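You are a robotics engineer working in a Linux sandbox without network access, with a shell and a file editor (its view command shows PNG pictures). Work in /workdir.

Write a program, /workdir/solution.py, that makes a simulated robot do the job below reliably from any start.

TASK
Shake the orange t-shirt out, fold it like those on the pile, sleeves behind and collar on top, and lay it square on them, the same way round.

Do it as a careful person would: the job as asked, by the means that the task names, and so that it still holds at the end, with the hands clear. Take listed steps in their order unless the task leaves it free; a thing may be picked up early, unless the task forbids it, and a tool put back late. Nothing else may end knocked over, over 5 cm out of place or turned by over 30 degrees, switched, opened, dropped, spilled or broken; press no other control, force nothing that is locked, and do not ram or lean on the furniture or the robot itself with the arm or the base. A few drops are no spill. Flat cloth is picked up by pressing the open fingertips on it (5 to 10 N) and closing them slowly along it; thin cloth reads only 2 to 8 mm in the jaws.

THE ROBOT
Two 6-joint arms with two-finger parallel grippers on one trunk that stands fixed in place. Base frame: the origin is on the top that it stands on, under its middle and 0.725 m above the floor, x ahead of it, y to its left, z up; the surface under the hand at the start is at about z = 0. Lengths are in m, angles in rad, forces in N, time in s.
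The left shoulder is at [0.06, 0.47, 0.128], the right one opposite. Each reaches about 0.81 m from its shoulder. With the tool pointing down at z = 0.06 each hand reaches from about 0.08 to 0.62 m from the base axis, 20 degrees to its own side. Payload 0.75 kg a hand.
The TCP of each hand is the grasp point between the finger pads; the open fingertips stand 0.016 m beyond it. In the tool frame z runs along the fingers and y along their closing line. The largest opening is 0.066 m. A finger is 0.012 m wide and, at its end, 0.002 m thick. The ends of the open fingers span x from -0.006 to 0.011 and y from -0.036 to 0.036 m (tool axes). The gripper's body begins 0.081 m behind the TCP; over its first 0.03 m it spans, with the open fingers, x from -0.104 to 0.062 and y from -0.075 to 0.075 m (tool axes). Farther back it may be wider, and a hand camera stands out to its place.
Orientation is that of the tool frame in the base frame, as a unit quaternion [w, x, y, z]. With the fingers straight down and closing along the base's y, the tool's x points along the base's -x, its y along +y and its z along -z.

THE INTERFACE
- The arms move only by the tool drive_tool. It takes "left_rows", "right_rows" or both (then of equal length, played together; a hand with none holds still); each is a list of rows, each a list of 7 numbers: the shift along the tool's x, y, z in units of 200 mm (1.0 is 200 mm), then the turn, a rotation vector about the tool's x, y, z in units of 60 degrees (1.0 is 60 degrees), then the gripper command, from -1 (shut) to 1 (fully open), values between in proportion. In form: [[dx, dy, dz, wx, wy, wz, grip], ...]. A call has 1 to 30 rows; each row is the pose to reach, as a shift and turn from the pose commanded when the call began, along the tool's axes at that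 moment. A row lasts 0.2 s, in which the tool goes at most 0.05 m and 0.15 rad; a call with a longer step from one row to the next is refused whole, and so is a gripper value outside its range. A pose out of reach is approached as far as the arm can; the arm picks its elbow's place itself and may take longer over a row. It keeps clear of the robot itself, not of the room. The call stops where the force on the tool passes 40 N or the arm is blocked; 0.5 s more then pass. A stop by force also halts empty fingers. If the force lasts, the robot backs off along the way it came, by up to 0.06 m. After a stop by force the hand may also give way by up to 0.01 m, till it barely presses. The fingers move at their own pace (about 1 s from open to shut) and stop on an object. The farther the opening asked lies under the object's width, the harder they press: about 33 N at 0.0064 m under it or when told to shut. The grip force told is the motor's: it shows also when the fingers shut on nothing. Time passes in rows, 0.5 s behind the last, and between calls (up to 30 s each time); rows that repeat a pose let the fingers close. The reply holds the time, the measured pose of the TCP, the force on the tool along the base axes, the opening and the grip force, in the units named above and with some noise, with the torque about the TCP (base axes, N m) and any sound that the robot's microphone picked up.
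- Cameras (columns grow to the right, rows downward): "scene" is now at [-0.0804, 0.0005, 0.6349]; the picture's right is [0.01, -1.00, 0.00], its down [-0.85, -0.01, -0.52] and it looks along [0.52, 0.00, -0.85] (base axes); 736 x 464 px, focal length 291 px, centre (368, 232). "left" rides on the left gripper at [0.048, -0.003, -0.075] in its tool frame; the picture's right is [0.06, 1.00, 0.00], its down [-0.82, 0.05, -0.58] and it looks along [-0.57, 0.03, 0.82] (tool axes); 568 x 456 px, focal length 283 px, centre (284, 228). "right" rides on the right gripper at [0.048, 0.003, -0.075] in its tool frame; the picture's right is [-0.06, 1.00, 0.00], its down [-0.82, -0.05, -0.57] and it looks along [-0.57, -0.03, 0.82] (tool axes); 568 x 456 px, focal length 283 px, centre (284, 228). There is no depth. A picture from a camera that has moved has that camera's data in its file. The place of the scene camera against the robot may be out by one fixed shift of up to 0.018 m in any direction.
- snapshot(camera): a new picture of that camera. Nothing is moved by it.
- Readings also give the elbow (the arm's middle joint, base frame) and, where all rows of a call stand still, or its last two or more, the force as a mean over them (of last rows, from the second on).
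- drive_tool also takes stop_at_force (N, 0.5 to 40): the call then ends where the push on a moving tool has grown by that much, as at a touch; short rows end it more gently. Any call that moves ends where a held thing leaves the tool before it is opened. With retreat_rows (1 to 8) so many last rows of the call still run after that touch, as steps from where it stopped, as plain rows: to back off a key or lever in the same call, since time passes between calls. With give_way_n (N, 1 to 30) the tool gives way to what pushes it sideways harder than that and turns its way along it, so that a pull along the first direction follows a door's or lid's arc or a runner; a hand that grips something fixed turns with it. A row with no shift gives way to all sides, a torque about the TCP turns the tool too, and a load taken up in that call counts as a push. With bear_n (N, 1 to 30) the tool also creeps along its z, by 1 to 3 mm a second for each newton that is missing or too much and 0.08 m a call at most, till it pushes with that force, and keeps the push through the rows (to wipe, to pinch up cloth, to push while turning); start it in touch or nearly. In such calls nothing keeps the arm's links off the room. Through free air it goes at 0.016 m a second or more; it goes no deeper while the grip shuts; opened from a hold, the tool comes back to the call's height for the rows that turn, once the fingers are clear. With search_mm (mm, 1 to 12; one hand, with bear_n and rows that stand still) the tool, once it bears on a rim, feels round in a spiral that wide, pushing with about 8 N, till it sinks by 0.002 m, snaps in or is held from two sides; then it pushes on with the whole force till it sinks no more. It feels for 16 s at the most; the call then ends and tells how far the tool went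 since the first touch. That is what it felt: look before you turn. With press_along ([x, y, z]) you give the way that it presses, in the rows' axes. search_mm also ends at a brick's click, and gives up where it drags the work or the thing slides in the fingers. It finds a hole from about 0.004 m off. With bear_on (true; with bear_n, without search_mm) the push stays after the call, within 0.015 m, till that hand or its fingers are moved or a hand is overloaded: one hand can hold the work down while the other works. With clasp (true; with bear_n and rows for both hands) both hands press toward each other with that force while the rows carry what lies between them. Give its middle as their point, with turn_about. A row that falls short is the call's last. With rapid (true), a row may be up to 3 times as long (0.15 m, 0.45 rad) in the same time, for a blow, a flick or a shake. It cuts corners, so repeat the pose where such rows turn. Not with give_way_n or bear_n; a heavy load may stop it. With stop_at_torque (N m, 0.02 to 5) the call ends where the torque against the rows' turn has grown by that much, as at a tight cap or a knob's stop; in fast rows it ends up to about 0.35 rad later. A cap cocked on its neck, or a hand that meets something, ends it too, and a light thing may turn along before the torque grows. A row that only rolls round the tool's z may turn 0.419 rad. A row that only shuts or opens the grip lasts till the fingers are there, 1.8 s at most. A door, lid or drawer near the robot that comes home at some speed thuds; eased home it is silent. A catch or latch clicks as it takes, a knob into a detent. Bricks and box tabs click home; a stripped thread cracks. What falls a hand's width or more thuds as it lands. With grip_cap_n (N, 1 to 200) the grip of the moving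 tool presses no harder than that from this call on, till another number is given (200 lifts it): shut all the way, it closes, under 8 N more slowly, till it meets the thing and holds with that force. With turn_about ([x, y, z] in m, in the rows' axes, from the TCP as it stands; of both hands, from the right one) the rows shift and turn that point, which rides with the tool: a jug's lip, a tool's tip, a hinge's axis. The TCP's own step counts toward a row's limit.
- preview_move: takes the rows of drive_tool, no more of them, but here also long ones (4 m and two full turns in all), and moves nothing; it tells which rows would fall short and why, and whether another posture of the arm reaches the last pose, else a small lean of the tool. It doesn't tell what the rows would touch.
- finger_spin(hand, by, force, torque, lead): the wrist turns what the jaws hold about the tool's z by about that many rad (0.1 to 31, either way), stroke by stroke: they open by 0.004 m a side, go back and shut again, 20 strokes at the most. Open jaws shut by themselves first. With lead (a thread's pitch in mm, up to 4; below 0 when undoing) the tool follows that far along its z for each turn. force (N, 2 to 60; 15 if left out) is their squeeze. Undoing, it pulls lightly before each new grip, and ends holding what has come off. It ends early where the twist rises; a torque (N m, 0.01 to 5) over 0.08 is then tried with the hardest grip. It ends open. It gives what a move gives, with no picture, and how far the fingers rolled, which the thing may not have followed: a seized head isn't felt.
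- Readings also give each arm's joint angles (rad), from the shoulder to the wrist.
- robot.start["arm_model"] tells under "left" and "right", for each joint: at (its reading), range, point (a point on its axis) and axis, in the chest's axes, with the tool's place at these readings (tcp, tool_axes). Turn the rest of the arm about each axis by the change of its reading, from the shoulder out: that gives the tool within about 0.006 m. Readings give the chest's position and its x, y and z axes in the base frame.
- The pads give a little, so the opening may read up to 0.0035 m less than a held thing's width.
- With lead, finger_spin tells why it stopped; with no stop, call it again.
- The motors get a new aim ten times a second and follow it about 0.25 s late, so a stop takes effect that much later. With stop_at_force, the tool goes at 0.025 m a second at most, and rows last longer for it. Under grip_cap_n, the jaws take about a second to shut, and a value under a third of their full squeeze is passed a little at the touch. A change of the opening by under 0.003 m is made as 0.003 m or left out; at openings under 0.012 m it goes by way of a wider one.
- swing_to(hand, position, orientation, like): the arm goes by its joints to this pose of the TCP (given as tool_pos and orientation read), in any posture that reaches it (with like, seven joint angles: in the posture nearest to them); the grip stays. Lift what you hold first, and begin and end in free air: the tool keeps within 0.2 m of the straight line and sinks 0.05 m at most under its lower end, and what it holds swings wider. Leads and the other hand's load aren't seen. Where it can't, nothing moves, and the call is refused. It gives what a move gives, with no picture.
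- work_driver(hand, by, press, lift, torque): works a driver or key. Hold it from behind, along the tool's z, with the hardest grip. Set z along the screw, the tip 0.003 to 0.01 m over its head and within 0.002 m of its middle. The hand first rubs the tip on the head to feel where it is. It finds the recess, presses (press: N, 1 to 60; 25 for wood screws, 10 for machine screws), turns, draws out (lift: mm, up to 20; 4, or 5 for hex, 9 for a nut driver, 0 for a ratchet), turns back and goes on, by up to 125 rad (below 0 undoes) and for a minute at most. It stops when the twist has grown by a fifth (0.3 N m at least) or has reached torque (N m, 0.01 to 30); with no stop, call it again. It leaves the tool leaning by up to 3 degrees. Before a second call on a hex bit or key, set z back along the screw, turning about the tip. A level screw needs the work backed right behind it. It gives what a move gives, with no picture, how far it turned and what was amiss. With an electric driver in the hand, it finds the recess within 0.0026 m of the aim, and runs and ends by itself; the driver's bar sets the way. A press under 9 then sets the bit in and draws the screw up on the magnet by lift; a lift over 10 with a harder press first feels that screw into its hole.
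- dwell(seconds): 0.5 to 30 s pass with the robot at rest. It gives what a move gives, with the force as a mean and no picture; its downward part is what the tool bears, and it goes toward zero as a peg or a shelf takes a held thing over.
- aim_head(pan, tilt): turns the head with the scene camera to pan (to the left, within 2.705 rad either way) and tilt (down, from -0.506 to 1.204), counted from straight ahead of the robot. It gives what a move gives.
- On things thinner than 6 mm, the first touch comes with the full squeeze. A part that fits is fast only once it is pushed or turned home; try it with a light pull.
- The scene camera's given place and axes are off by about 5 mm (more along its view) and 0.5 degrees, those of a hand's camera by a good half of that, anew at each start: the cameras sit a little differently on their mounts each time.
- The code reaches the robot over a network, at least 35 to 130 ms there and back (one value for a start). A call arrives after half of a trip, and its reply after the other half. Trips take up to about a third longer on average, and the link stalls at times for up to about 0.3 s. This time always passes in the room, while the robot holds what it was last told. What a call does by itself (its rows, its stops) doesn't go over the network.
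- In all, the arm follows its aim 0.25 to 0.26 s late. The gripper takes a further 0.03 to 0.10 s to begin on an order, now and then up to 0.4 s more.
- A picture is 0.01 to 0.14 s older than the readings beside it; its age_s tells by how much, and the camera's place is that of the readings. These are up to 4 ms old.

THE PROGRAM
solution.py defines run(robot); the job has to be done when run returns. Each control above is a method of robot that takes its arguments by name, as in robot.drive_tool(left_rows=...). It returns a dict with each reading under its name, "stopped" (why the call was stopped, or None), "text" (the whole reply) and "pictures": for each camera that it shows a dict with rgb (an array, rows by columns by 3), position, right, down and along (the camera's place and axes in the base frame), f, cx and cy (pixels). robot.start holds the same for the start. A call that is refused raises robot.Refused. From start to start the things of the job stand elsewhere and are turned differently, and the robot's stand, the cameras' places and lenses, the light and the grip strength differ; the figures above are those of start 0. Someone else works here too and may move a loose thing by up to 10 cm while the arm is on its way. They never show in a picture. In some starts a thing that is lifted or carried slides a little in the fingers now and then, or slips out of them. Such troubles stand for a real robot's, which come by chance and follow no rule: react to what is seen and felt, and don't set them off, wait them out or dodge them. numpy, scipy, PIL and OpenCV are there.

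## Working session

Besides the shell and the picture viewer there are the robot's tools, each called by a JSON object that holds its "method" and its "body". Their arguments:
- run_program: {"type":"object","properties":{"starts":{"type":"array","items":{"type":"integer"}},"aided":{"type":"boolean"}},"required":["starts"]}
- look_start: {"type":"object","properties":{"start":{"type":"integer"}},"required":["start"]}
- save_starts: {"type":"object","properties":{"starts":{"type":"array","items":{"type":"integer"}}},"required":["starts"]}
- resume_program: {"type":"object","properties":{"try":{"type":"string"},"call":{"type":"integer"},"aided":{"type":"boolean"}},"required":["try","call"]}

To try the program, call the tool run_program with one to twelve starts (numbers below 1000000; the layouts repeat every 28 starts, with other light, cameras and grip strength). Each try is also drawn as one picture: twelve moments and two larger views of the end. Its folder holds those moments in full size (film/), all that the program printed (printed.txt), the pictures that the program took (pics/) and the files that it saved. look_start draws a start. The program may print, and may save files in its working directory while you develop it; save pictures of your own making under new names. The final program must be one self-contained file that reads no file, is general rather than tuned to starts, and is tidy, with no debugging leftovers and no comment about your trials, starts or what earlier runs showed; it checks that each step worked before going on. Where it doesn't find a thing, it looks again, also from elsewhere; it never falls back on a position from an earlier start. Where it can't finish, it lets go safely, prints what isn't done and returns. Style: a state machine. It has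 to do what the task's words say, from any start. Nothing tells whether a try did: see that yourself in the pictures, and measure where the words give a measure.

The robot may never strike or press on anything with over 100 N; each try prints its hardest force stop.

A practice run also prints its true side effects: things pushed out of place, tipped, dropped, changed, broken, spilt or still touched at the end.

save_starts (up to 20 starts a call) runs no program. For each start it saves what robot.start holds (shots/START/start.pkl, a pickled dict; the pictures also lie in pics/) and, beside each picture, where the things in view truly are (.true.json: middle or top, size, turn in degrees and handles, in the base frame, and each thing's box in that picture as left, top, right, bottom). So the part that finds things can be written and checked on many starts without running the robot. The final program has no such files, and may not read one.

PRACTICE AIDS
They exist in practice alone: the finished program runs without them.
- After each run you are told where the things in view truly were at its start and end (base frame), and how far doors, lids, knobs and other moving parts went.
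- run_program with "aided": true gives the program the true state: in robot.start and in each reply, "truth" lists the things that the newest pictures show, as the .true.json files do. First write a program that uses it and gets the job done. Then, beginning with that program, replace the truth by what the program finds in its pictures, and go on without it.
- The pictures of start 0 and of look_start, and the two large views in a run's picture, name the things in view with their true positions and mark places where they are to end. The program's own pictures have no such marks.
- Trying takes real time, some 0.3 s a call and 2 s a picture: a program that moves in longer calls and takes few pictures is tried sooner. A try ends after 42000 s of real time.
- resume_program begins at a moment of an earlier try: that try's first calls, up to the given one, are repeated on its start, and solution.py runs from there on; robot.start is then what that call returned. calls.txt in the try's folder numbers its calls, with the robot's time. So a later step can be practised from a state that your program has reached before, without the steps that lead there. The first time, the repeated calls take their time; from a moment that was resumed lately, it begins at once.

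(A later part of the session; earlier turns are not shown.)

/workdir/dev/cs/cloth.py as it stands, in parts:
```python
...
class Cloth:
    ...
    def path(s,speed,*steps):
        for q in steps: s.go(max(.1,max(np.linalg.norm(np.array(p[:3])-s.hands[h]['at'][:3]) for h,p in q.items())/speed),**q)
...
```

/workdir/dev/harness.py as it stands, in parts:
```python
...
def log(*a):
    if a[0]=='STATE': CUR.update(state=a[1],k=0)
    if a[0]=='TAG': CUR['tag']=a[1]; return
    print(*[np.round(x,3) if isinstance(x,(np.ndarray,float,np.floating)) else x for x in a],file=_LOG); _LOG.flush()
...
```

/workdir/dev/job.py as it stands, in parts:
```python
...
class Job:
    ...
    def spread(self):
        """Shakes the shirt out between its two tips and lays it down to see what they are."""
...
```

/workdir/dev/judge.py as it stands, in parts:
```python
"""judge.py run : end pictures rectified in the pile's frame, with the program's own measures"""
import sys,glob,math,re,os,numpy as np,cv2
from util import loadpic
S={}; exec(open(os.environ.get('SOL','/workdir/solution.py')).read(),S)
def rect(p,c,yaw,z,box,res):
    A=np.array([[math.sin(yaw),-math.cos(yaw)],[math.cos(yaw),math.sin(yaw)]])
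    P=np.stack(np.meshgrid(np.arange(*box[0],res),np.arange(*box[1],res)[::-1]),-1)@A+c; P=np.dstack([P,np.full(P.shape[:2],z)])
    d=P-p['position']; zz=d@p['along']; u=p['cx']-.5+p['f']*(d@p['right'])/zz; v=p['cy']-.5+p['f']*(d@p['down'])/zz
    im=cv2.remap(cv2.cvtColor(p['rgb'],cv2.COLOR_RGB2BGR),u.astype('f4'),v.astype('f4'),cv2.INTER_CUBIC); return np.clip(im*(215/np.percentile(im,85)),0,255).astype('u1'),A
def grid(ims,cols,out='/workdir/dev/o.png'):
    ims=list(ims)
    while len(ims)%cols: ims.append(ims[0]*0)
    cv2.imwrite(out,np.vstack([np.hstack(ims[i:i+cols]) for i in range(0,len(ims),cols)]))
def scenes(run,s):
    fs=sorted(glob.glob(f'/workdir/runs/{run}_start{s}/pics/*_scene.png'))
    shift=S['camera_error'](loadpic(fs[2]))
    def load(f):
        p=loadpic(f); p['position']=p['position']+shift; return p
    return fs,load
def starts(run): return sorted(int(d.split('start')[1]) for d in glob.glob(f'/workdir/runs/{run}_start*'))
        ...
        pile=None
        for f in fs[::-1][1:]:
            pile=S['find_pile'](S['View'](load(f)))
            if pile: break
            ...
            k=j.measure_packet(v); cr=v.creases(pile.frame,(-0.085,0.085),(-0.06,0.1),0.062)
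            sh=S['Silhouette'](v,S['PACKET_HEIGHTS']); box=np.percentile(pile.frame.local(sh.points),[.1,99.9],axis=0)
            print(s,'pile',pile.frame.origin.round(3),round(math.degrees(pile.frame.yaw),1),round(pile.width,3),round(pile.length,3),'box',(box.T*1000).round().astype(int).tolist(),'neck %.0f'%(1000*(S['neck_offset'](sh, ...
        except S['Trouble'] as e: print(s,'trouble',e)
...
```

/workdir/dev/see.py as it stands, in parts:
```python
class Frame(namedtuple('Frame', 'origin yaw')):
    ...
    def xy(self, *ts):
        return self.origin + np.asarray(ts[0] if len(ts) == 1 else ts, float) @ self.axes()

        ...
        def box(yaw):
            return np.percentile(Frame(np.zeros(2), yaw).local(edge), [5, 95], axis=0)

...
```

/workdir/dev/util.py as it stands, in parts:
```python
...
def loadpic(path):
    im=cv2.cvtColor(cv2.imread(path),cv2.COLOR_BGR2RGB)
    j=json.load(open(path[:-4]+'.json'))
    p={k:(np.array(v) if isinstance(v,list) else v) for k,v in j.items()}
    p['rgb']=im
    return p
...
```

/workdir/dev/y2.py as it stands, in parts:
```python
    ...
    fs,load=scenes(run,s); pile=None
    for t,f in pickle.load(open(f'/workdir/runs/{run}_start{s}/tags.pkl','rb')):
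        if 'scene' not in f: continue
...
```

```bash
cd /workdir/runs; for s in 12 13 14 15 16 17 18 19 20 21 22 23; do echo "== $s  $(grep '^  #' 028_start$s/log.txt | grep -o 't=[0-9.]* ([0-9]*s)' | tail -1)"; grep -E '^(STRIP|GAUGE|ERRORS|HOLDS|PACKET|THIN|HELD)' 028_start$s/log.txt | tr -s ' ' | cut -c1-190; done
```

```text
== 12  t=863.5 (8368s)
HELD [0.16 0.16 0.16 0.16 0.159 0.16 0.16 0.162 0.163] [ 0. -0.004] 0.12 [0.177 0.177]
STRIP [ 0.232 -0.004] 64.343 [0.166 0.168 0.167 0.168 0.166 0.168 0.168 0.17 0.171] 0.431 0.005 neck -0.009 creases 0.0
GAUGE [-21.397 -12.468] [ -2.424 -20.07 ] [ 2.853 -10.029] [-0.08 -5.041]
ERRORS [ 7.292 -0.146] [ 0.105 -3.128]
THIN ['left']
HOLDS [-46.769 -0.27 ] [45.315 0.832]
PACKET [ 0.002 0.012 0.007 -0.008] neck 0.019 flaws 0.015 0.013 fill 0.876 0
PACKET [0.002 0.012 0.013 0.013] neck 0.027 flaws 0.021 0.02 fill 0.85 0
HELD [0.159 0.16 0.161 0.16 0.16 0.159 0.158 0.159 0.158] [-0.004 -0.001] 0.72 [0.177 0.177]
STRIP [ 0.231 -0.004] 64.878 [0.163 0.164 0.166 0.167 0.167 0.167 0.167 0.168 0.171] 0.431 0.007 neck -0.001 creases 0.0
GAUGE [-20.612 -11.824] [ -1.646 -20.207] [ 2.013 -9.716] [ 0.069 -6.067]
ERRORS [ 7.798 -2.07 ] [-1.516 -3.925]
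HOLDS [-38.288 -2.159] [38.382 -0.057]
PACKET [-0.017 -0.004 0.015 -0.009] neck -0.0 flaws 0.017 0.013 fill 0.9 0
PACKET [-0.007 -0.003 0.024 0.012] neck 0.007 flaws 0.024 0.012 fill 0.886 0
== 13  t=413.7 (4663s)
HELD [0.164 0.166 0.167 0.168 0.168 0.168 0.171 0.172 0.173] [ 0.013 -0.001] 1.92 [0.177 0.177]
HELD [0.161 0.161 0.162 0.162 0.164 0.164 0.165 0.163 0.164] [ 0.003 -0.002] 2.28 [0.168 0.178]
STRIP [ 0.233 -0.001] 62.115 [0.166 0.163 0.163 0.162 0.162 0.164 0.165 0.164 0.167] 0.428 0.012 neck -0.007 creases 0.12
GAUGE [-13.857 -0.084] [ 8.36 -1.313] [1.987 0.341] [7.817 5.249]
ERRORS [0. 0.] [ 7.336 14.046]
HOLDS [-35.289 1.86 ] [40.713 -1.347]
HELD [0.165 0.166 0.166 0.166 0.165 0.165 0.166 0.169 0.17 ] [0.007 0.001] 1.08 [0.177 0.177]
STRIP [0.231 0.001] 61.72 [0.164 0.167 0.168 0.17 0.171 0.172 0.174 0.179 0.181] 0.43 0.009 neck 0.002 creases 0.84
GAUGE [-8.469 -2.93 ] [ 8.111 -2.429] [7.907 0.838] [4.575 6.835]
ERRORS [0. 0.] [4.568 8.013]
HOLDS [-42.735 2.759] [42.391 -0.651]
PACKET [-0.015 -0.002 0.011 0.003] neck 0.007 flaws 0.015 0.016 fill 0.886 0
PACKET [-0.012 -0.001 0.013 0.005] neck 0.01 flaws 0.013 0.016 fill 0.882 0
== 14  t=327.2 (3925s)
HELD [0.157 0.157 0.158 0.157 0.157 0.155 0.154 0.153 0.152] [-0.01 -0.001] 0.12 [0.177 0.177]
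STRIP [ 0.235 -0.002] 65.858 [0.166 0.17 0.169 0.169 0.169 0.168 0.166 0.164 0.164] 0.436 0.003 neck -0.007 creases 0.2
GAUGE [-6.2 3.043] [ 9.619 -17.007] [6.887 7.637] [ 9.726 -4.199]
ERRORS [18.528 21.226] [ 6.021 -5.752]
HOLDS [-41.562 -0.627] [39.022 -0.367]
PACKET [-0.025 0.009 0.006 -0.002] neck -0.011 flaws 0.025 0.034 fill 0.9 0
HELD [0.16 0.16 0.16 0.162 0.162 0.163 0.164 0.165 0.163] [ 0.004 -0.004] 0.76 [0.177 0.177]
STRIP [0.237 0.002] 64.254 [0.17 0.171 0.175 0.175 0.176 0.175 0.176 0.176 0.177] 0.431 0.002 neck -0.011 creases 0.0
GAUGE [-6.231 3.419] [ 11.249 -15.19 ] [3.493 6.794] [10.496 -3.966]
ERRORS [ 9.026 22.38 ] [ 3.139 -2.619]
HOLDS [-45.365 0.157] [44.275 0.437]
PACKET [-0.006 0.009 0.007 -0. ] neck 0.006 flaws 0.009 0.016 fill 0.903 0
PACKET [-0.006 0.01 0.014 0.01 ] neck 0.015 flaws 0.014 0.017 fill 0.858 0
== 15  t=460.4 (5158s)
HELD [0.16 0.161 0.16 0.16 0.16 0.16 0.16 0.159 0.159] [-0.003 -0.001] 1.2 [0.177 0.177]
STRIP [ 0.236 -0.002] 65.081 [0.167 0.166 0.167 0.167 0.168 0.17 0.17 0.169 0.166] 0.434 0.004 neck 0.015 creases 0.48
GAUGE [-9.046 -9.298] [19.693 -1.134] [ 8.756 -1.02 ] [16.626 3.188]
ERRORS [ 6.759 -11.42 ] [9.139 5.968]
HOLDS [-38.663 0.701] [40.592 1.053]
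PACKET [ 0.002 0.024 0.011 -0.006] neck 0.026 flaws 0.024 0.022 fill 0.868 0
HELD [0.164 0.164 0.164 0.165 0.164 0.163 0.162 0.161 0.16 ] [-0.002 0.005] 0.84 [0.177 0.177]
STRIP [ 0.239 -0.003] 65.056 [0.165 0.163 0.168 0.169 0.169 0.167 0.166 0.163 0.16 ] 0.431 0.003 neck 0.013 creases 0.52
GAUGE [-9.799 -9.418] [17.36 -5.116] [ 7.586 -0.809] [14.706 2.965]
ERRORS [ 7.389 -9.261] [9.052 3.673]
HOLDS [-37.751 1.676] [44.658 -1.003]
PACKET [0.021 0.012 0.01 0.003] neck 0.032 flaws 0.026 0.016 fill 0.894 0
PACKET [-0.004 -0.002 0.003 -0.007] neck 0.01 flaws 0.008 0.013 fill 0.906 0
PACKET [ 0.005 -0.001 0.007 0. ] neck 0.017 flaws 0.013 0.015 fill 0.903 0
== 16  t=152.8 (1962s)
HELD [0.157 0.158 0.159 0.159 0.16 0.162 0.162 0.161 0.16 ] [ 0.001 -0.006] 2.32 [0.177 0.177]
STRIP [0.233 0.002] 63.732 [0.159 0.158 0.16 0.163 0.162 0.164 0.165 0.163 0.162] 0.428 0.008 neck -0.006 creases 0.0
GAUGE [-12.432 -2.383] [ 9.616 -2.095] [ 2.335 -10.4 ] [6.365 5.448]
ERRORS [ 4.565 -3.594] [ 8.053 12.176]
HOLDS [-38.217 -1.965] [41.212 -0.964]
PACKET [ 0.012 0.014 0.005 -0.008] neck 0.02 flaws 0.016 0.007 fill 0.905 0
PACKET [0.012 0.014 0.01 0.002] neck 0.02 flaws 0.016 0.007 fill 0.906 0
== 17  t=930.6 (8025s)
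HELD [0.163 0.16 0.161 0.16 0.159 0.159 0.159 0.159 0.162] [-0.003 -0. ] 0.44 [0.177 0.177]
STRIP [ 0.23 -0.008] 65.145 [0.166 0.168 0.169 0.166 0.165 0.167 0.169 0.17 0.172] 0.436 0.004 neck -0.002 creases 0.2
GAUGE [-2.602 6.269] [ 7.302 -9.484] [0.121 0.634] [4.807 4.01 ]
ERRORS [7.918 8.634] [5.456 1.706]
HOLDS [-42.607 -1.751] [39.804 0.67 ]
PACKET [ 0.003 0.007 0.012 -0.014] neck 0.002 flaws 0.014 0.005 fill 0.916 0
PACKET [0.003 0.008 0.017 0. ] neck 0.002 flaws 0.017 0.005 fill 0.906 0
== 18  t=344.8 (4285s)
HELD [0.159 0.157 0.156 0.155 0.153 0.151 0.148 0.146 0.14 ] [-0.023 0.006] 0.48 [0.177 0.177]
HELD [0.161 0.159 0.159 0.157 0.157 0.155 0.154 0.151 0.149] [-0.014 0.004] 0.88 [0.189 0.173]
HELD [0.158 0.158 0.156 0.156 0.155 0.153 0.153 0.15 0.151] [-0.013 0. ] 0.0 [0.199 0.17 ]
STRIP [ 0.234 -0.007] 61.503 [0.164 0.16 0.16 0.157 0.157 0.156 0.152 0.152 0.159] 0.429 0.013 neck -0.006 creases 0.6
GAUGE [-7.033 5.474] [ 5.947 -8.086] [-10.116 -5.231] [10.023 1.184]
ERRORS [14.479 6.28 ] [5.631 8.163]
HOLDS [-37.989 -2.706] [37.796 0.609]
HELD [0.159 0.158 0.157 0.157 0.159 0.16 0.161 0.162 0.162] [ 0.001 -0.007] 5.48 [0.177 0.177]
HELD [0.165 0.166 0.165 0.165 0.165 0.164 0.166 0.164 0.165] [0.003 0.004] 1.52 [0.176 0.182]
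STRIP [0.235 0.008] 63.311 [0.17 0.172 0.17 0.17 0.171 0.172 0.172 0.171 0.169] 0.434 0.003 neck -0.005 creases 0.0
GAUGE [-2.817 6.384] [ 5.934 -7.758] [-9.073 -5.139] [8.942 2.128]
ERRORS [10.924 15.776] [2.245 7.911]
HOLDS [-42.397 -1.609] [44.246 0.362]
PACKET [ 0.001 0.014 0.005 -0.013] neck -0.003 flaws 0.014 0.013 fill 0.885 0
PACKET [0.006 0.018 0.012 0.005] neck 0.004 flaws 0.018 0.012 fill 0.879 0
== 19  t=648.0 (6935s)
HELD [0.159 0.158 0.158 0.158 0.159 0.159 0.161 0.164 0.167] [ 0.004 -0.009] 0.56 [0.177 0.177]
HELD [0.162 0.16 0.16 0.158 0.158 0.161 0.162 0.165 0.168] [ 0.004 -0.006] 0.32 [0.174 0.183]
STRIP [ 0.219 -0.009] 60.701 [0.168 0.169 0.168 0.167 0.166 0.166 0.17 0.174 0.175] 0.432 0.011 neck 0.0 creases 0.04
GAUGE [ -7.972 -16.767] [-0.075 0.155] [ 9.719 -6.004] [2.509 7.831]
ERRORS [0. 0.] [-1.904 6.915]
HOLDS [-40.654 -0.59 ] [40.188 0.575]
PACKET [-0.022 -0.003 0.004 -0.001] neck -0.043 flaws 0.034 0.03 fill 0.854 0
HELD [0.133 0.127 0.133 0.137 0.141 0.145 0.147 0.152 0.156] [-0.001 -0.046] 0.2 [0.177 0.177]
HELD [0.149 0.144 0.14 0.14 0.141 0.143 0.148 0.155 0.161] [-0.006 -0.028] 0.0 [0.178 0.189]
HELD [0.156 0.153 0.152 0.155 0.155 0.155 0.155 0.16 0.167] [ 0.001 -0.014] 0.64 [0.182 0.201]
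STRIP [ 0.241 -0.011] 61.249 [0.179 0.172 0.16 0.154 0.156 0.158 0.163 0.173 0.183] 0.434 0.026 neck -0.011 creases 11.84
HELD [0.154 0.159 0.16 0.16 0.16 0.162 0.164 0.166 0.166] [ 0.007 -0.011] 0.4 [0.177 0.177]
HELD [0.163 0.165 0.168 0.166 0.167 0.167 0.166 0.167 0.166] [0.006 0.002] 0.08 [0.172 0.185]
STRIP [ 0.224 -0.005] 61.631 [0.166 0.163 0.164 0.167 0.168 0.169 0.168 0.17 0.172] 0.427 0.01 neck -0.011 creases 0.08
GAUGE [ -8.509 -16.24 ] [-0.697 0.671] [ 7.584 -6.148] [2.499 5.903]
ERRORS [0. 0.] [-3.228 5.895]
HOLDS [-39.912 0.221] [40.281 -0.985]
PACKET [-0.007 0.002 0.008 0.004] neck -0.027 flaws 0.022 0.025 fill 0.844 0
HELD [0.158 0.162 0.164 0.166 0.167 0.168 0.169 0.169 0.17 ] [ 0.012 -0.006] 0.52 [0.177 0.177]
STRIP [ 0.225 -0.011] 61.338 [0.158 0.155 0.159 0.164 0.167 0.171 0.174 0.178 0.181] 0.426 0.008 neck -0.01 creases 2.48
GAUGE [ -7.605 -15.983] [-1.228 -2.332] [ 6.949 -5.462] [2.426 7.503]
ERRORS [ -1.177 -16.613] [-3.157 5.721]
HOLDS [-40.074 -0.708] [40.152 1.75 ]
PACKET [-0.001 -0.006 0.001 0.004] neck -0.013 flaws 0.01 0.009 fill 0.927 0
PACKET [-0.001 -0.006 0.002 0.005] neck -0.011 flaws 0.009 0.008 fill 0.931 0
== 20  t=198.9 (2641s)
HELD [0.161 0.162 0.164 0.164 0.165 0.165 0.164 0.165 0.165] [ 0.004 -0.001] 0.48 [0.177 0.177]
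STRIP [ 0.225 -0.002] 60.23 [0.16 0.161 0.163 0.163 0.163 0.166 0.166 0.167 0.17 ] 0.428 0.005 neck -0.002 creases 0.0
GAUGE [-9.99 -9.905] [-0.705 -9.595] [ 6.292 -3.136] [1.639 5.058]
ERRORS [-0.882 8.088] [-3.149 9.205]
HOLDS [-35.029 1.952] [38.153 -0.745]
PACKET [-0.012 -0.008 0.009 -0.005] neck -0.02 flaws 0.016 0.01 fill 0.884 0
PACKET [-0.007 -0.008 0.014 0.005] neck -0.011 flaws 0.014 0.004 fill 0.877 0
== 21  t=943.4 (8564s)
HELD [0.164 0.164 0.164 0.165 0.165 0.166 0.166 0.164 0.165] [0.004 0.002] 0.16 [0.177 0.177]
STRIP [ 0.23 -0.004] 62.42 [0.167 0.167 0.165 0.165 0.166 0.166 0.166 0.167 0.169] 0.433 0.011 neck -0.011 creases 0.08
GAUGE [-8.904 -8.875] [4.011 5.548] [ 5.334 -0.594] [ 4.218 11.779]
ERRORS [ 9.006 -2.374] [-5.063 7.433]
HOLDS [-36.786 0.542] [40.82 -0.83]
PACKET [-0.023 -0.006 0.004 0.002] neck -0.031 flaws 0.025 0.017 fill 0.838 0
PACKET [-0.017 0.007 0.001 0.001] neck -0.018 flaws 0.017 0.024 fill 0.84 0
HELD [0.165 0.166 0.165 0.166 0.166 0.167 0.169 0.169 0.167] [0.007 0.001] 1.0 [0.177 0.177]
STRIP [ 0.23 -0.004] 62.942 [0.167 0.165 0.166 0.165 0.165 0.168 0.17 0.17 0.169] 0.43 0.007 neck -0.006 creases 0.36
GAUGE [-9.528 -9.328] [3.605 6.1 ] [ 5.472 -0.316] [ 4.901 11.24 ]
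ERRORS [0.924 4.89 ] [ 1.532 10.631]
HOLDS [-37.602 1.779] [41.357 0.379]
PACKET [-0.023 -0.007 0.009 0.003] neck -0.024 flaws 0.023 0.016 fill 0.817 0
PACKET [-0.011 0.006 0.007 -0. ] neck -0.005 flaws 0.011 0.017 fill 0.876 0
PACKET [-0.013 0.007 0.006 0.001] neck -0.006 flaws 0.013 0.02 fill 0.86 0
== 22  t=159.8 (2048s)
HELD [0.164 0.164 0.164 0.166 0.165 0.167 0.166 0.167 0.166] [0.006 0.001] 1.24 [0.177 0.177]
STRIP [ 0.231 -0.011] 64.088 [0.172 0.175 0.177 0.174 0.175 0.176 0.177 0.177 0.176] 0.433 0.003 neck -0.007 creases 0.0
GAUGE [ -7.818 -18.66 ] [13.356 -9.009] [ 6.069 -11.498] [ 7.767 -2.123]
ERRORS [ 3.498 -15.933] [8.355 3.171]
HOLDS [-41.622 1.859] [47.697 -0.097]
PACKET [-0.002 0.015 0.008 -0.002] neck -0.013 flaws 0.015 0.02 fill 0.898 0
PACKET [0.003 0.015 0.016 0.006] neck -0.003 flaws 0.016 0.012 fill 0.921 0
== 23  t=153.7 (1990s)
HELD [0.168 0.169 0.172 0.175 0.177 0.175 0.174 0.172 0.169] [0.012 0.008] 0.0 [0.177 0.177]
HELD [0.158 0.16 0.162 0.163 0.165 0.163 0.166 0.165 0.163] [ 0.005 -0.005] 0.0 [0.169 0.171]
STRIP [ 0.232 -0.001] 62.064 [0.176 0.169 0.164 0.163 0.162 0.164 0.166 0.165 0.165] 0.431 0.018 neck -0.011 creases 0.0
GAUGE [-12.34 -8.639] [14.867 -3.139] [ 8.331 -1.176] [8.185 8.545]
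ERRORS [-4.185 0.719] [ 7.43 11.405]
```

```bash
cd /workdir/runs; tail -75 028_start23/log.txt | cut -c1-220 | head -50; cat ../dev/cs2.py ../dev/z5.py
```

```text
LOOK take_strip
  #84 snap left [[0.339, 0.166, 0.002], [0.304, 0.194, 0.001], [0.207, -0.158, 0.006], [0.131, -0.091, 0.001]] [0.124, -0.184, 0.002] 0.49
SIGHT [-3.36   2.595 -3.978] [-0.257  0.602 -0.07 ] 668 0.859
LOOK take_strip1
  #85 snap right [[0.339, 0.166, 0.002], [0.304, 0.194, 0.001], [0.207, -0.158, 0.006], [0.131, -0.091, 0.001]] [0.124, -0.184, 0.002] 0.49
SIGHT [11.908  6.595 -0.338] [ 0.472 -1.827 -1.041] 1136 0.943
ERRORS [-4.185  0.719] [ 7.43  11.405]
  #86 t=138.3 (1710s) n=2 rapid | l [0.185, 0.026, 0.086] F[-0.9, 0.5, 2.9] w0.0562 | r [0.259, -0.024, 0.092] F[6.2, 12.9, -0.8] w0.0557 
  #87 t=139.2 (1714s) n=2 | l [0.186, 0.023, 0.027] F[-1.5, -1.6, 3.9] w0.0562 | r [0.26, -0.022, 0.046] F[1.4, 0.9, 3.8] w0.0557 
  #88 t=143.0 (1798s) n=9 bear_n | l [0.196, 0.023, 0.024] F[-0.5, 1.2, 8.5] w0.0058 | r [0.252, -0.021, 0.018] F[1.7, -0.9, 9.5] w0.0 
PINCH left [0.191 0.023 0.024] [0.196 0.023 0.024] 0.006
PINCH right [ 0.258 -0.024  0.028] [ 0.252 -0.021  0.018] 0.0
GAPS [-0.003 -0.003 -0.003 -0.003 -0.003  0.006]
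TROUBLE no room for the hand
LOOK trouble
  #89 snap scene [[0.337, 0.166, 0.002], [0.286, 0.184, 0.002], [0.202, -0.148, 0.006], [0.133, -0.075, 0.001]] [0.116, -0.163, 0.002] 0.46
STATE recover
GAPS [ 0.008  0.009 -0.012 -0.004  0.052  0.052  0.052  0.052  0.052  0.052]
TROUBLE no room for the hand
LOOK trouble
  #90 snap scene [[0.337, 0.166, 0.002], [0.286, 0.184, 0.002], [0.202, -0.148, 0.006], [0.133, -0.075, 0.001]] [0.116, -0.163, 0.002] 0.46
STATE recover
GAPS [ 0.008  0.009 -0.012 -0.004  0.052  0.052  0.052  0.052  0.052  0.052]
TROUBLE no room for the hand
LOOK trouble
  #91 snap scene [[0.337, 0.166, 0.002], [0.286, 0.184, 0.002], [0.202, -0.148, 0.006], [0.133, -0.075, 0.001]] [0.116, -0.163, 0.002] 0.46
STATE recover
GAPS [ 0.008  0.009 -0.012 -0.004  0.052  0.052  0.052  0.052  0.052  0.052]
TROUBLE no room for the hand
LOOK trouble
  #92 snap scene [[0.337, 0.166, 0.002], [0.286, 0.184, 0.002], [0.202, -0.148, 0.006], [0.133, -0.075, 0.001]] [0.116, -0.163, 0.002] 0.46
STATE recover
GAPS [ 0.008  0.009 -0.012 -0.004  0.052  0.052  0.052  0.052  0.052  0.052]
TROUBLE no room for the hand
LOOK trouble
  #93 snap scene [[0.337, 0.166, 0.002], [0.286, 0.184, 0.002], [0.202, -0.148, 0.006], [0.133, -0.075, 0.001]] [0.116, -0.163, 0.002] 0.46
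STATE recover
GAPS [ 0.008  0.009 -0.012 -0.004  0.052  0.052  0.052  0.052  0.052  0.052]
TROUBLE no room for the hand
LOOK trouble
  #94 snap scene [[0.337, 0.166, 0.002], [0.286, 0.184, 0.002], [0.202, -0.148, 0.006], [0.133, -0.075, 0.001]] [0.116, -0.163, 0.002] 0.46
STATE recover
GAPS [ 0.008  0.009 -0.012 -0.004  0.052  0.052  0.052  0.052  0.052  0.052]
TROUBLE no room for the hand
LOOK trouble
  #95 snap scene [[0.337, 0.166, 0.002], [0.286, 0.184, 0.002], [0.202, -0.148, 0.006], [0.133, -0.075, 0.001]] [0.116, -0.163, 0.002] 0.46
STATE recover
GAPS [ 0.008  0.009 -0.012 -0.004  0.052  0.052  0.052  0.052  0.052  0.052]
TROUBLE no room for the hand
LOOK trouble
"""cs2.py run start [from to] : contact sheet of scene pictures (top view)"""
import sys,os,cv2,numpy as np
from judge import *
run,s=sys.argv[1],int(sys.argv[2]); lo,hi=(int(sys.argv[3]),int(sys.argv[4])) if len(sys.argv)>4 else (0,9999)
fs,load=scenes(run,s); ims=[]
for f in fs:
    n=int(os.path.basename(f)[:3])
    if not lo<=n<=hi: continue
    im=cv2.imread(f)[20:330,150:560]; im=np.clip(im*(200/np.percentile(im,90)),0,255).astype('u1')
    k=float(os.environ.get('K',.62)); im=cv2.resize(im,None,fx=k,fy=k,interpolation=cv2.INTER_AREA)
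    cv2.putText(im,str(n),(4,16),0,.55,(255,0,255),2); ims.append(im)
grid(ims,int(os.environ.get('COLS',6)))
import glob,re
for d in sorted(glob.glob('/workdir/runs/01[89]_start*')+glob.glob('/workdir/runs/02[013]_start*')):
    out=[];st=''
    for l in open(d+'/log.txt'):
        w=l.split()
        if not w: continue
        if w[0]=='STATE':
            st=w[1]; c={'pick_up':'P','find_tips':'','spread':'S','take_sleeve':'sl','take_collar':'COLLAR','lay_by_sleeves':'','take_hem':'h','take_shoulder':'sh','check_strip':'STRIP','inspect':'I','recover':'\n      REC','take_corner':'CORNER'}.get(st,'')
            if c: out.append(c)
        if w[0]=='LENGTH': out.append(w[1][2:4])
        if w[0]=='PINCH' and st=='find_tips': out.append('(%s%.1f)'%(w[1][0],1e3*float(w[-1])))
        if w[0]=='TROUBLE': out.append('!'+' '.join(w[1:5]))
        if w[0]=='AGAIN' and w[1]=='back': out.append('\n      BACKUP')
    print(d[14:],*out)
```

```bash
cd /workdir/dev; python3 - <<'EOF'
s=open('judge.py').read()
s=s.replace("S={}; exec(open(os.environ.get('SOL','/workdir/solution.py')).read(),S)","S={'log':lambda *a:None}; exec(''.join(open('/workdir/dev/'+f).read() for f in('lib.py','see.py','fitting.py','job.py')),S)")
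s=s.replace("sh=S['Silhouette'](v,S['PACKET_HEIGHTS'])","sh=S['shirt_shape'](v,S['PACKET_HEIGHTS'])").replace("'flaw %.4f fill %.3f crease %.1f'%(k.flaw,k.fill,cr*1e4)","'flaws %.4f %.4f fill %.3f crease %.1f'%(k.misplaced,k.misshapen,k.fill,cr*1e4)")
s=s.replace("shift=S['camera_error'](loadpic(fs[2]))","shift=S['camera_error'](loadpic(fs[1]))")
open('judge.py','w').write(s)
EOF
ls ../runs/028_start12/pics | head -12; ls ../runs/028_start12/pics/*.png | wc -l; grep -c LOOK ../runs/028_start12/log.txt; python3 judge.py 028
```

```text
000_left.json
000_left.png
000_right.json
000_right.png
000_scene.json
000_scene.png
002_scene.json
002_scene.png
003_scene.json
003_scene.png
010_scene.json
010_scene.png
129
126
12 pile [ 0.516 -0.072] 33.7 0.189 0.219 box [[-102, 92], [-92, 127]] neck 7 flaws 0.0238 0.0119 fill 0.886 crease 1.0
13 pile [ 0.484 -0.054] 32.3 0.189 0.206 box [[-97, 111], [-112, 130]] neck 37 flaws 0.0294 0.0298 fill 0.823 crease 0.0
14 pile [ 0.483 -0.132] 44.5 0.195 0.218 box [[-104, 108], [-100, 125]] neck 15 flaws 0.0145 0.0168 fill 0.858 crease 1.0
15 pile [ 0.487 -0.131] 44.7 0.198 0.22 box [[-94, 98], [-109, 116]] neck 17 flaws 0.0133 0.0148 fill 0.903 crease 0.6
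16 pile [ 0.48  -0.128] 45.2 0.193 0.216 box [[-85, 111], [-104, 116]] neck 20 flaws 0.0157 0.0066 fill 0.906 crease 1.4
17 trouble the front is not on top
18 pile [ 0.472 -0.134] -149.8 0.196 0.199 box [[-126, 108], [-143, 101]] neck 22 flaws 0.0377 0.0373 fill 0.521 crease 6.1
19 pile [ 0.481 -0.06 ] 44.3 0.191 0.219 box [[-97, 90], [-113, 120]] neck -11 flaws 0.0088 0.0075 fill 0.931 crease 0.9
20 pile [ 0.48 -0.13] 44.8 0.191 0.216 box [[-103, 88], [-100, 119]] neck -11 flaws 0.0137 0.0038 fill 0.877 crease 0.0
21 trouble the front is not on top
22 pile [ 0.482 -0.133] 45.0 0.193 0.217 box [[-94, 111], [-98, 121]] neck -3 flaws 0.0161 0.0123 fill 0.921 crease 1.0
23 trouble the front is not on top
```

View /workdir/dev/o.png

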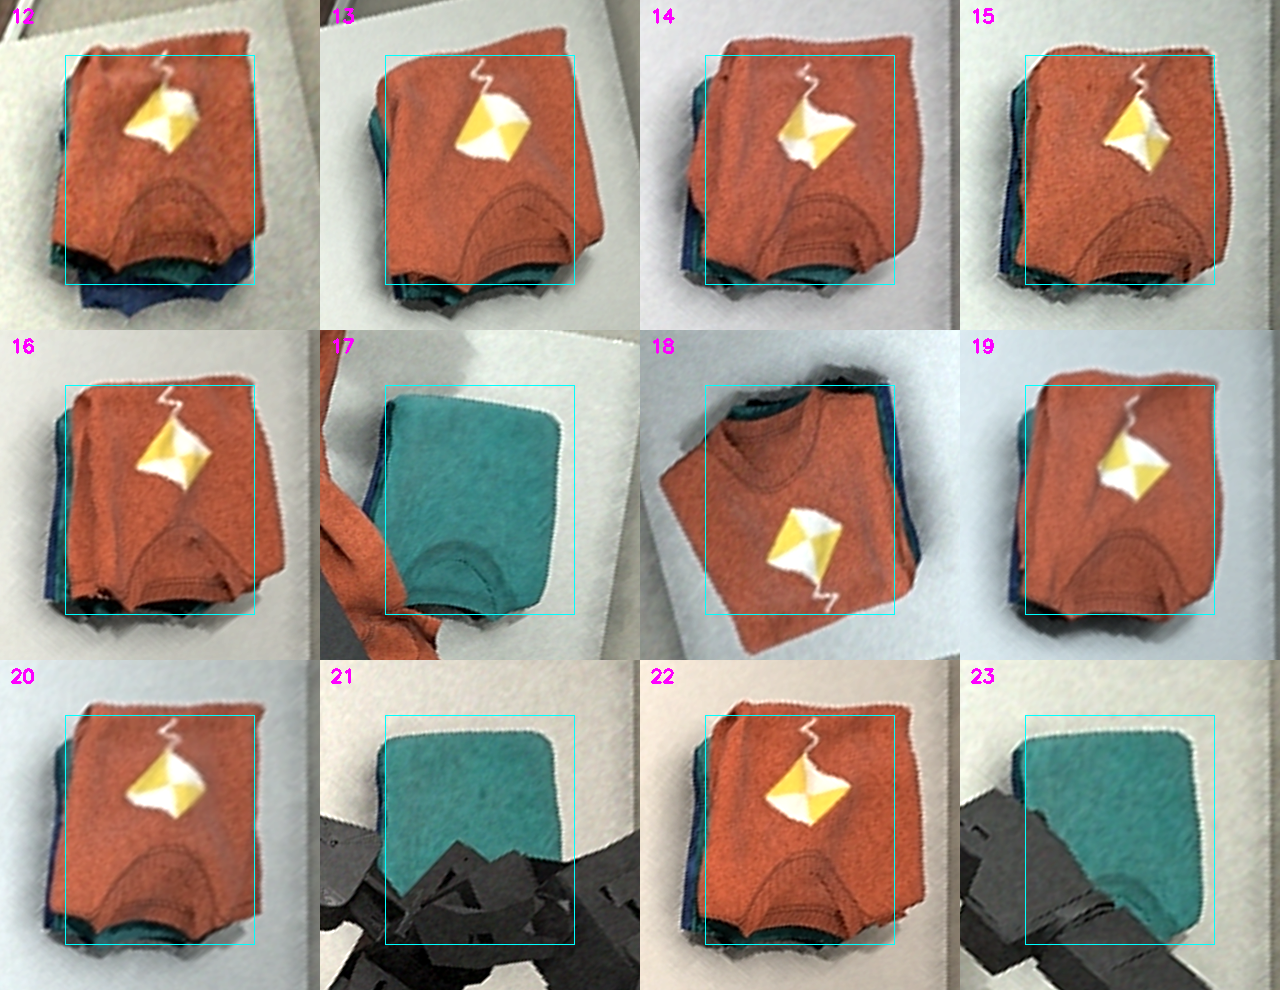

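```bash
cd /workdir/dev; cat > tags.py <<'EOF'
"""tags.py run : tags.pkl for aided runs"""
import sys,glob,pickle,os
for d in glob.glob(f'/workdir/runs/{sys.argv[1]}_start*'):
    T=[l.split()[1] for l in open(d+'/log.txt') if l.startswith('LOOK')]; fs=sorted(f for f in glob.glob(d+'/pics/*.png') if not os.path.basename(f).startswith('000'))
    if len(T)!=len(fs): print(d,len(T),len(fs))
    pickle.dump(list(zip(T,fs)),open(d+'/tags.pkl','wb'))
EOF
python3 tags.py 028; python3 - <<'EOF'
s=open('/workdir/dev/judge.py').read()
s=s.replace("""        for f in fs[::-1][1:]:
""","""        for f in [f for t,f in __import__('pickle').load(open(f'/workdir/runs/{run}_start{s}/tags.pkl','rb')) if t in('survey','check_strip')][::-1]:
""")
open('/workdir/dev/judge.py','w').write(s)
s=open('/workdir/dev/z5.py').read()
s=s.replace("glob.glob('/workdir/runs/01[89]_start*')+glob.glob('/workdir/runs/02[013]_start*')","glob.glob(f'/workdir/runs/{sys.argv[1]}_start*')").replace("import glob,re","import glob,re,sys").replace("'take_collar':'COLLAR'","'change_hands':'CHANGE'").replace("        if w[0]=='TROUBLE'","        if w[0]=='SPREAD': out.append('[%s]'%' '.join(w[1:]))\n        if w[0]=='HEM': out.append('[%s %s]'%(w[1],w[2][:3]))\n        if w[0]=='TROUBLE'")
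open('/workdir/dev/z5.py','w').write(s)
EOF
python3 z5.py 028
cat > cs3.py <<'EOF'
"""cs3.py run start tagregex [from to] : contact sheet of scene pictures"""
import pickle
from judge import *
run,s=sys.argv[1],int(sys.argv[2]); lo,hi=(int(sys.argv[4]),int(sys.argv[5])) if len(sys.argv)>5 else (0,9999); ims=[]
for t,f in pickle.load(open(f'/workdir/runs/{run}_start{s}/tags.pkl','rb')):
    n=int(os.path.basename(f).split('_')[0])
    if 'scene' not in f or not lo<=n<=hi or not re.fullmatch(sys.argv[3],t): continue
    im=cv2.imread(f)[20:330,150:560]; im=np.clip(im*(200/np.percentile(im,90)),0,255).astype('u1')
    k=float(os.environ.get('K',.62)); im=cv2.resize(im,None,fx=k,fy=k,interpolation=cv2.INTER_AREA)
    cv2.putText(im,f'{n} {t}',(4,16),0,.5,(255,0,255),2); ims.append(im)
grid(ims,int(os.environ.get('COLS',6)))
EOF
COLS=7 python3 cs3.py 028 17 'find_tips1|hang2|spread|take_sleeve|take_hem' 90 300
```

```text
028_start12 P 39 (r3.0) 51 (l3.0) S [0.125 0.107 0.613] sl h [0.652 211] !no corner of the 
      REC 55 (l4.0) 44 (r3.0) 51 (l2.0) S [0.255 0.265 0.64] h [0.652 211] !no corner of the 
      REC 53 (l4.0) 49 (r4.0) 51 (l4.0) S [0.225 0.247 0.653] CHANGE 51 (l3.0) S [0.107 0.111 0.653] CHANGE 49 (l3.0) S [0.171 0.241 0.68] CHANGE 54 (l3.0) S [0.143 0.109 0.667] sl h [0.957 196] sh !no shoulder lies flat 
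      REC 42 (r4.0) 40 (l7.0) 49 (r5.0) S [0.203 0.135 0.627] sl h [0.891 193] sh 
      BACKUP 40 (l4.0) S [0.245 0.203 0.573] sl h [1.0 194] sh STRIP I 
      REC 28 (r3.0) 57 (l4.0) 42 (r4.0) S [0.273 0.303 0.893] h [0.891 206] sh STRIP I
028_start13 P 39 (r3.0) 56 (l3.0) S [0.199 0.149 0.613] sl h [0.978 202] sh STRIP !the sides are not 
      REC 30 (r3.0) 53 (l3.0) 40 (r3.0) S [0.113 0.069 0.493] sl h [0.674 150] !no corner of the 
      REC 51 (l7.0) 57 (r2.0) 56 (l3.0) S [0.219 0.177 0.573] sl h [1.0 201] sh STRIP I
028_start14 P 42 (r3.0) 57 (l3.0) S [0.165 0.111 0.44] sl h [1.0 211] sh STRIP !the shirt does not 
      REC 31 (r3.0) 56 (l2.0) 56 (r2.0) S [0.245 0.199 0.667] sl h [0.935 201] sh STRIP I
028_start15 P 4 (r3.0) 57 (l4.0) S [0.149 0.129 0.627] sl h [0.978 200] sh STRIP !forced 
      REC 30 (r4.0) 56 (l3.0) 50 (r2.0) S [0.133 0.087 0.36] sl h [0.935 210] sh !no shoulder lies flat 
      REC 42 (r4.0) 57 (l5.0) 48 (r3.0) S [0.197 0.145 0.573] sl h [0.891 204] sh STRIP I
028_start16 P 41 (r3.0) 57 (l2.0) S [0.181 0.129 0.64] sl h [0.978 200] sh STRIP I
028_start17 P 42 (r3.0) 54 (l4.0) S [0.181 0.143 0.627] sl h [1.0 199] sh STRIP I 
      REC 28 (r3.0) 51 (l4.0) 51 (r3.0) S [0.269 0.309 0.653] h [0.652 210] !no corner of the 
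      REC 57 (l4.0) 57 (r3.0) 54 (l3.0) S [0.181 0.119 0.72] sl h [0.543 211] !no corner of the 
      REC 48 (l3.0) 53 (r3.0) 56 (l4.0) S [0.195 0.133 0.68] sl h [0.565 191] !no corner of the 
      REC 57 (l3.0) 56 (r4.0) 57 (l3.0) S [0.247 0.273 0.6] h [0.674 209] !no corner of the 
      REC 57 (l2.0) 51 (r3.0) 56 (l3.0) S [0.251 0.289 0.453] h [0.652 211] !no corner of the 
      REC 56 (l3.0) 57 (r3.0) 56 (l2.0) S [0.253 0.281 0.467] h [0.652 210] !no corner of the 
      REC 56 (l2.0) 58 (r3.0) 57 (l3.0) S [0.257 0.293 0.48] h [0.652 210] !no corner of the 
      REC 57 (l3.0) 57 (r3.0) 55 (l3.0) S [0.245 0.305 0.667] h [0.652 212] !no corner of the 
      REC 57 (l3.0) 57 (r3.0) 51 (l2.0) S [0.197 0.245 0.667] CHANGE 57 (l3.0) S [0.173 0.139 0.667] sl h [0.957 198] sh 
      BACKUP !there is no time
028_start18 P 43 (r4.0) 58 (l3.0) S [0.263 0.247 0.893] h [0.913 205] sh STRIP !the sides are not 
      REC 31 (r3.0) 57 (l0.0) (a4.0) 55 (r4.0) S [0.245 0.185 0.693] sl h [1.0 193] sh STRIP I
028_start19 P 39 (r4.0) 57 (l5.0) S [0.143 0.105 0.573] sl h [1.0 199] sh STRIP !forced 
      REC 25 (r4.0) 57 (l8.0) 52 (r5.0) S [0.163 0.111 0.653] sl h [1.0 192] sh STRIP !the sides are not 
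      REC P 40 (r4.0) 50 (l4.0) S [0.197 0.153 0.667] sl h [1.0 197] sh STRIP !the shirt does not 
      REC 28 (r4.0) 57 (l4.0) 53 (r8.0) S [0.193 0.147 0.68] sl h [1.0 192] sh STRIP I
028_start20 P 40 (r4.0) 56 (l8.0) S !stopped in row 4 
      REC 57 (l4.0) 39 (r4.0) 57 (l7.0) S [0.203 0.143 0.64] sl h [1.0 195] sh STRIP I
028_start21 P 42 (r4.0) 55 (l4.0) S [0.137 0.109 0.547] sl h [0.87 200] sh STRIP !the shirt does not 
      REC 33 (r2.0) 57 (l5.0) 46 (r3.0) S [0.265 0.273 0.84] h [1.0 207] sh STRIP I 
      REC 26 (r3.0) 56 (l3.0) 50 (r3.0) S [0.153 0.101 0.533] sl h [0.63 168] !no corner of the 
      REC 55 (l3.0) 5 (r4.0) 44 (l3.0) S [0.113 0.137 0.413] CHANGE 57 (l3.0) S [0.271 0.243 0.64] h [0.978 187] sh 
      BACKUP 48 (l5.0) S [0.079 0.113 0.387] CHANGE 53 (l4.0) S [0.193 0.145 0.627] sl h [1.0 213] !the right hand holds 
      REC 54 (r3.0) 56 (l3.0) 55 (r4.0) S [0.141 0.165 0.507] CHANGE 51 (l2.0) S [0.155 0.063 0.6] sl h [0.652 224] !no corner of the 
      REC 56 (l3.0) 52 (r3.0) 49 (l4.0) S [0.101 0.061 0.68] sl h [0.674 220] !no corner of the 
      REC 48 (l4.0) 50 (r3.0) 49 (l4.0) S [0.191 0.121 0.56] sl h [0.652 248] !no corner of the
028_start22 P 38 (r2.0) 57 (l6.0) S [0.165 0.133 0.64] sl h [0.913 201] sh STRIP I
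028_start23 P 38 (r4.0) 53 (l4.0) S [0.155 0.105 0.64] sl h [0.978 199] sh STRIP !no room for the 
      REC !no room for the 
      REC !no room for the 
      REC !no room for the 
      REC !no room for the 
      REC !no room for the 
      REC !no room for the 
      REC !no room for the 
      REC !no room for the 
      REC !no room for the 
      REC !no room for the 
      REC !no room for the
```

View /workdir/dev/o.png

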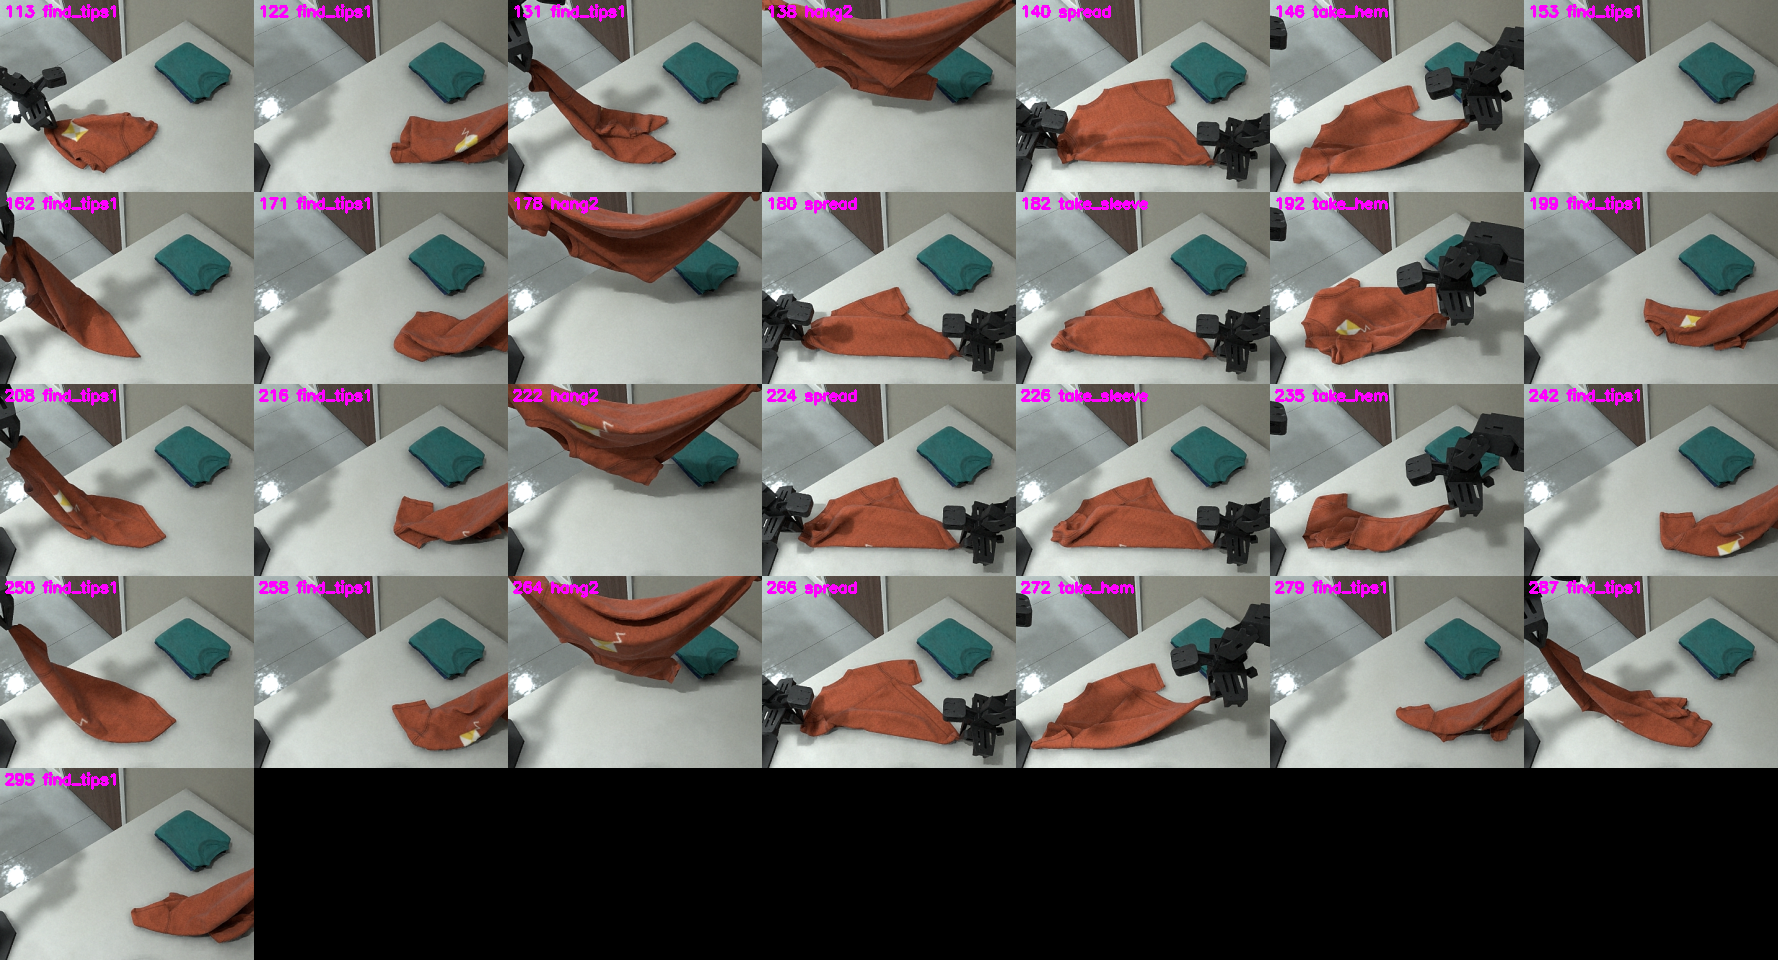

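```bash
cd /workdir/dev; cat > sp1.py <<'EOF'
import pickle,ast
from judge import *
DATA=[]
for run in sys.argv[1].split(','):
  for s in starts(run):
    fs,load=scenes(run,s); d=f'/workdir/runs/{run}_start{s}'; T=pickle.load(open(d+'/tags.pkl','rb')); L=open(d+'/log.txt').read().splitlines()
    snaps=[l for l in L if ' snap ' in l]
    for k,(t,f) in enumerate(T):
        if t!='spread': continue
        lab=None
        if snaps:
            v=[float(x) for x in re.findall(r'-?\d+\.\d+',snaps[k])]; lab=np.array(v[:15]).reshape(5,3)
        DATA.append((f'{s}:{os.path.basename(f).split("_")[0]}',load(f),lab,load(T[k-1][1]) if T[k-1][0]=='hang2' else None))
pickle.dump(DATA,open('/tmp/spread.pkl','wb'))
ims=[]; res=.0022; box=((-.26,.26),(-.1,.36))
for n,p,lab,_ in DATA:
    c=np.array([.145,.085]); im,A=rect(p,c,0,.004,box,res); q=lambda xy:(int(((xy[:2]-c)@A[0]-box[0][0])/res),int((box[1][1]-(xy[:2]-c)@A[1])/res))
    if lab is not None:
        for x,col in zip(lab,[(255,0,0)]*2+[(0,255,0)]*2+[(0,255,255)]): cv2.circle(im,q(x),4,col,-1)
    cv2.putText(im,n,(4,16),0,.5,(255,0,255),2); ims.append(im)
grid(ims,8); print(len(ims))
EOF
python3 sp1.py 028
```

```text
49
```

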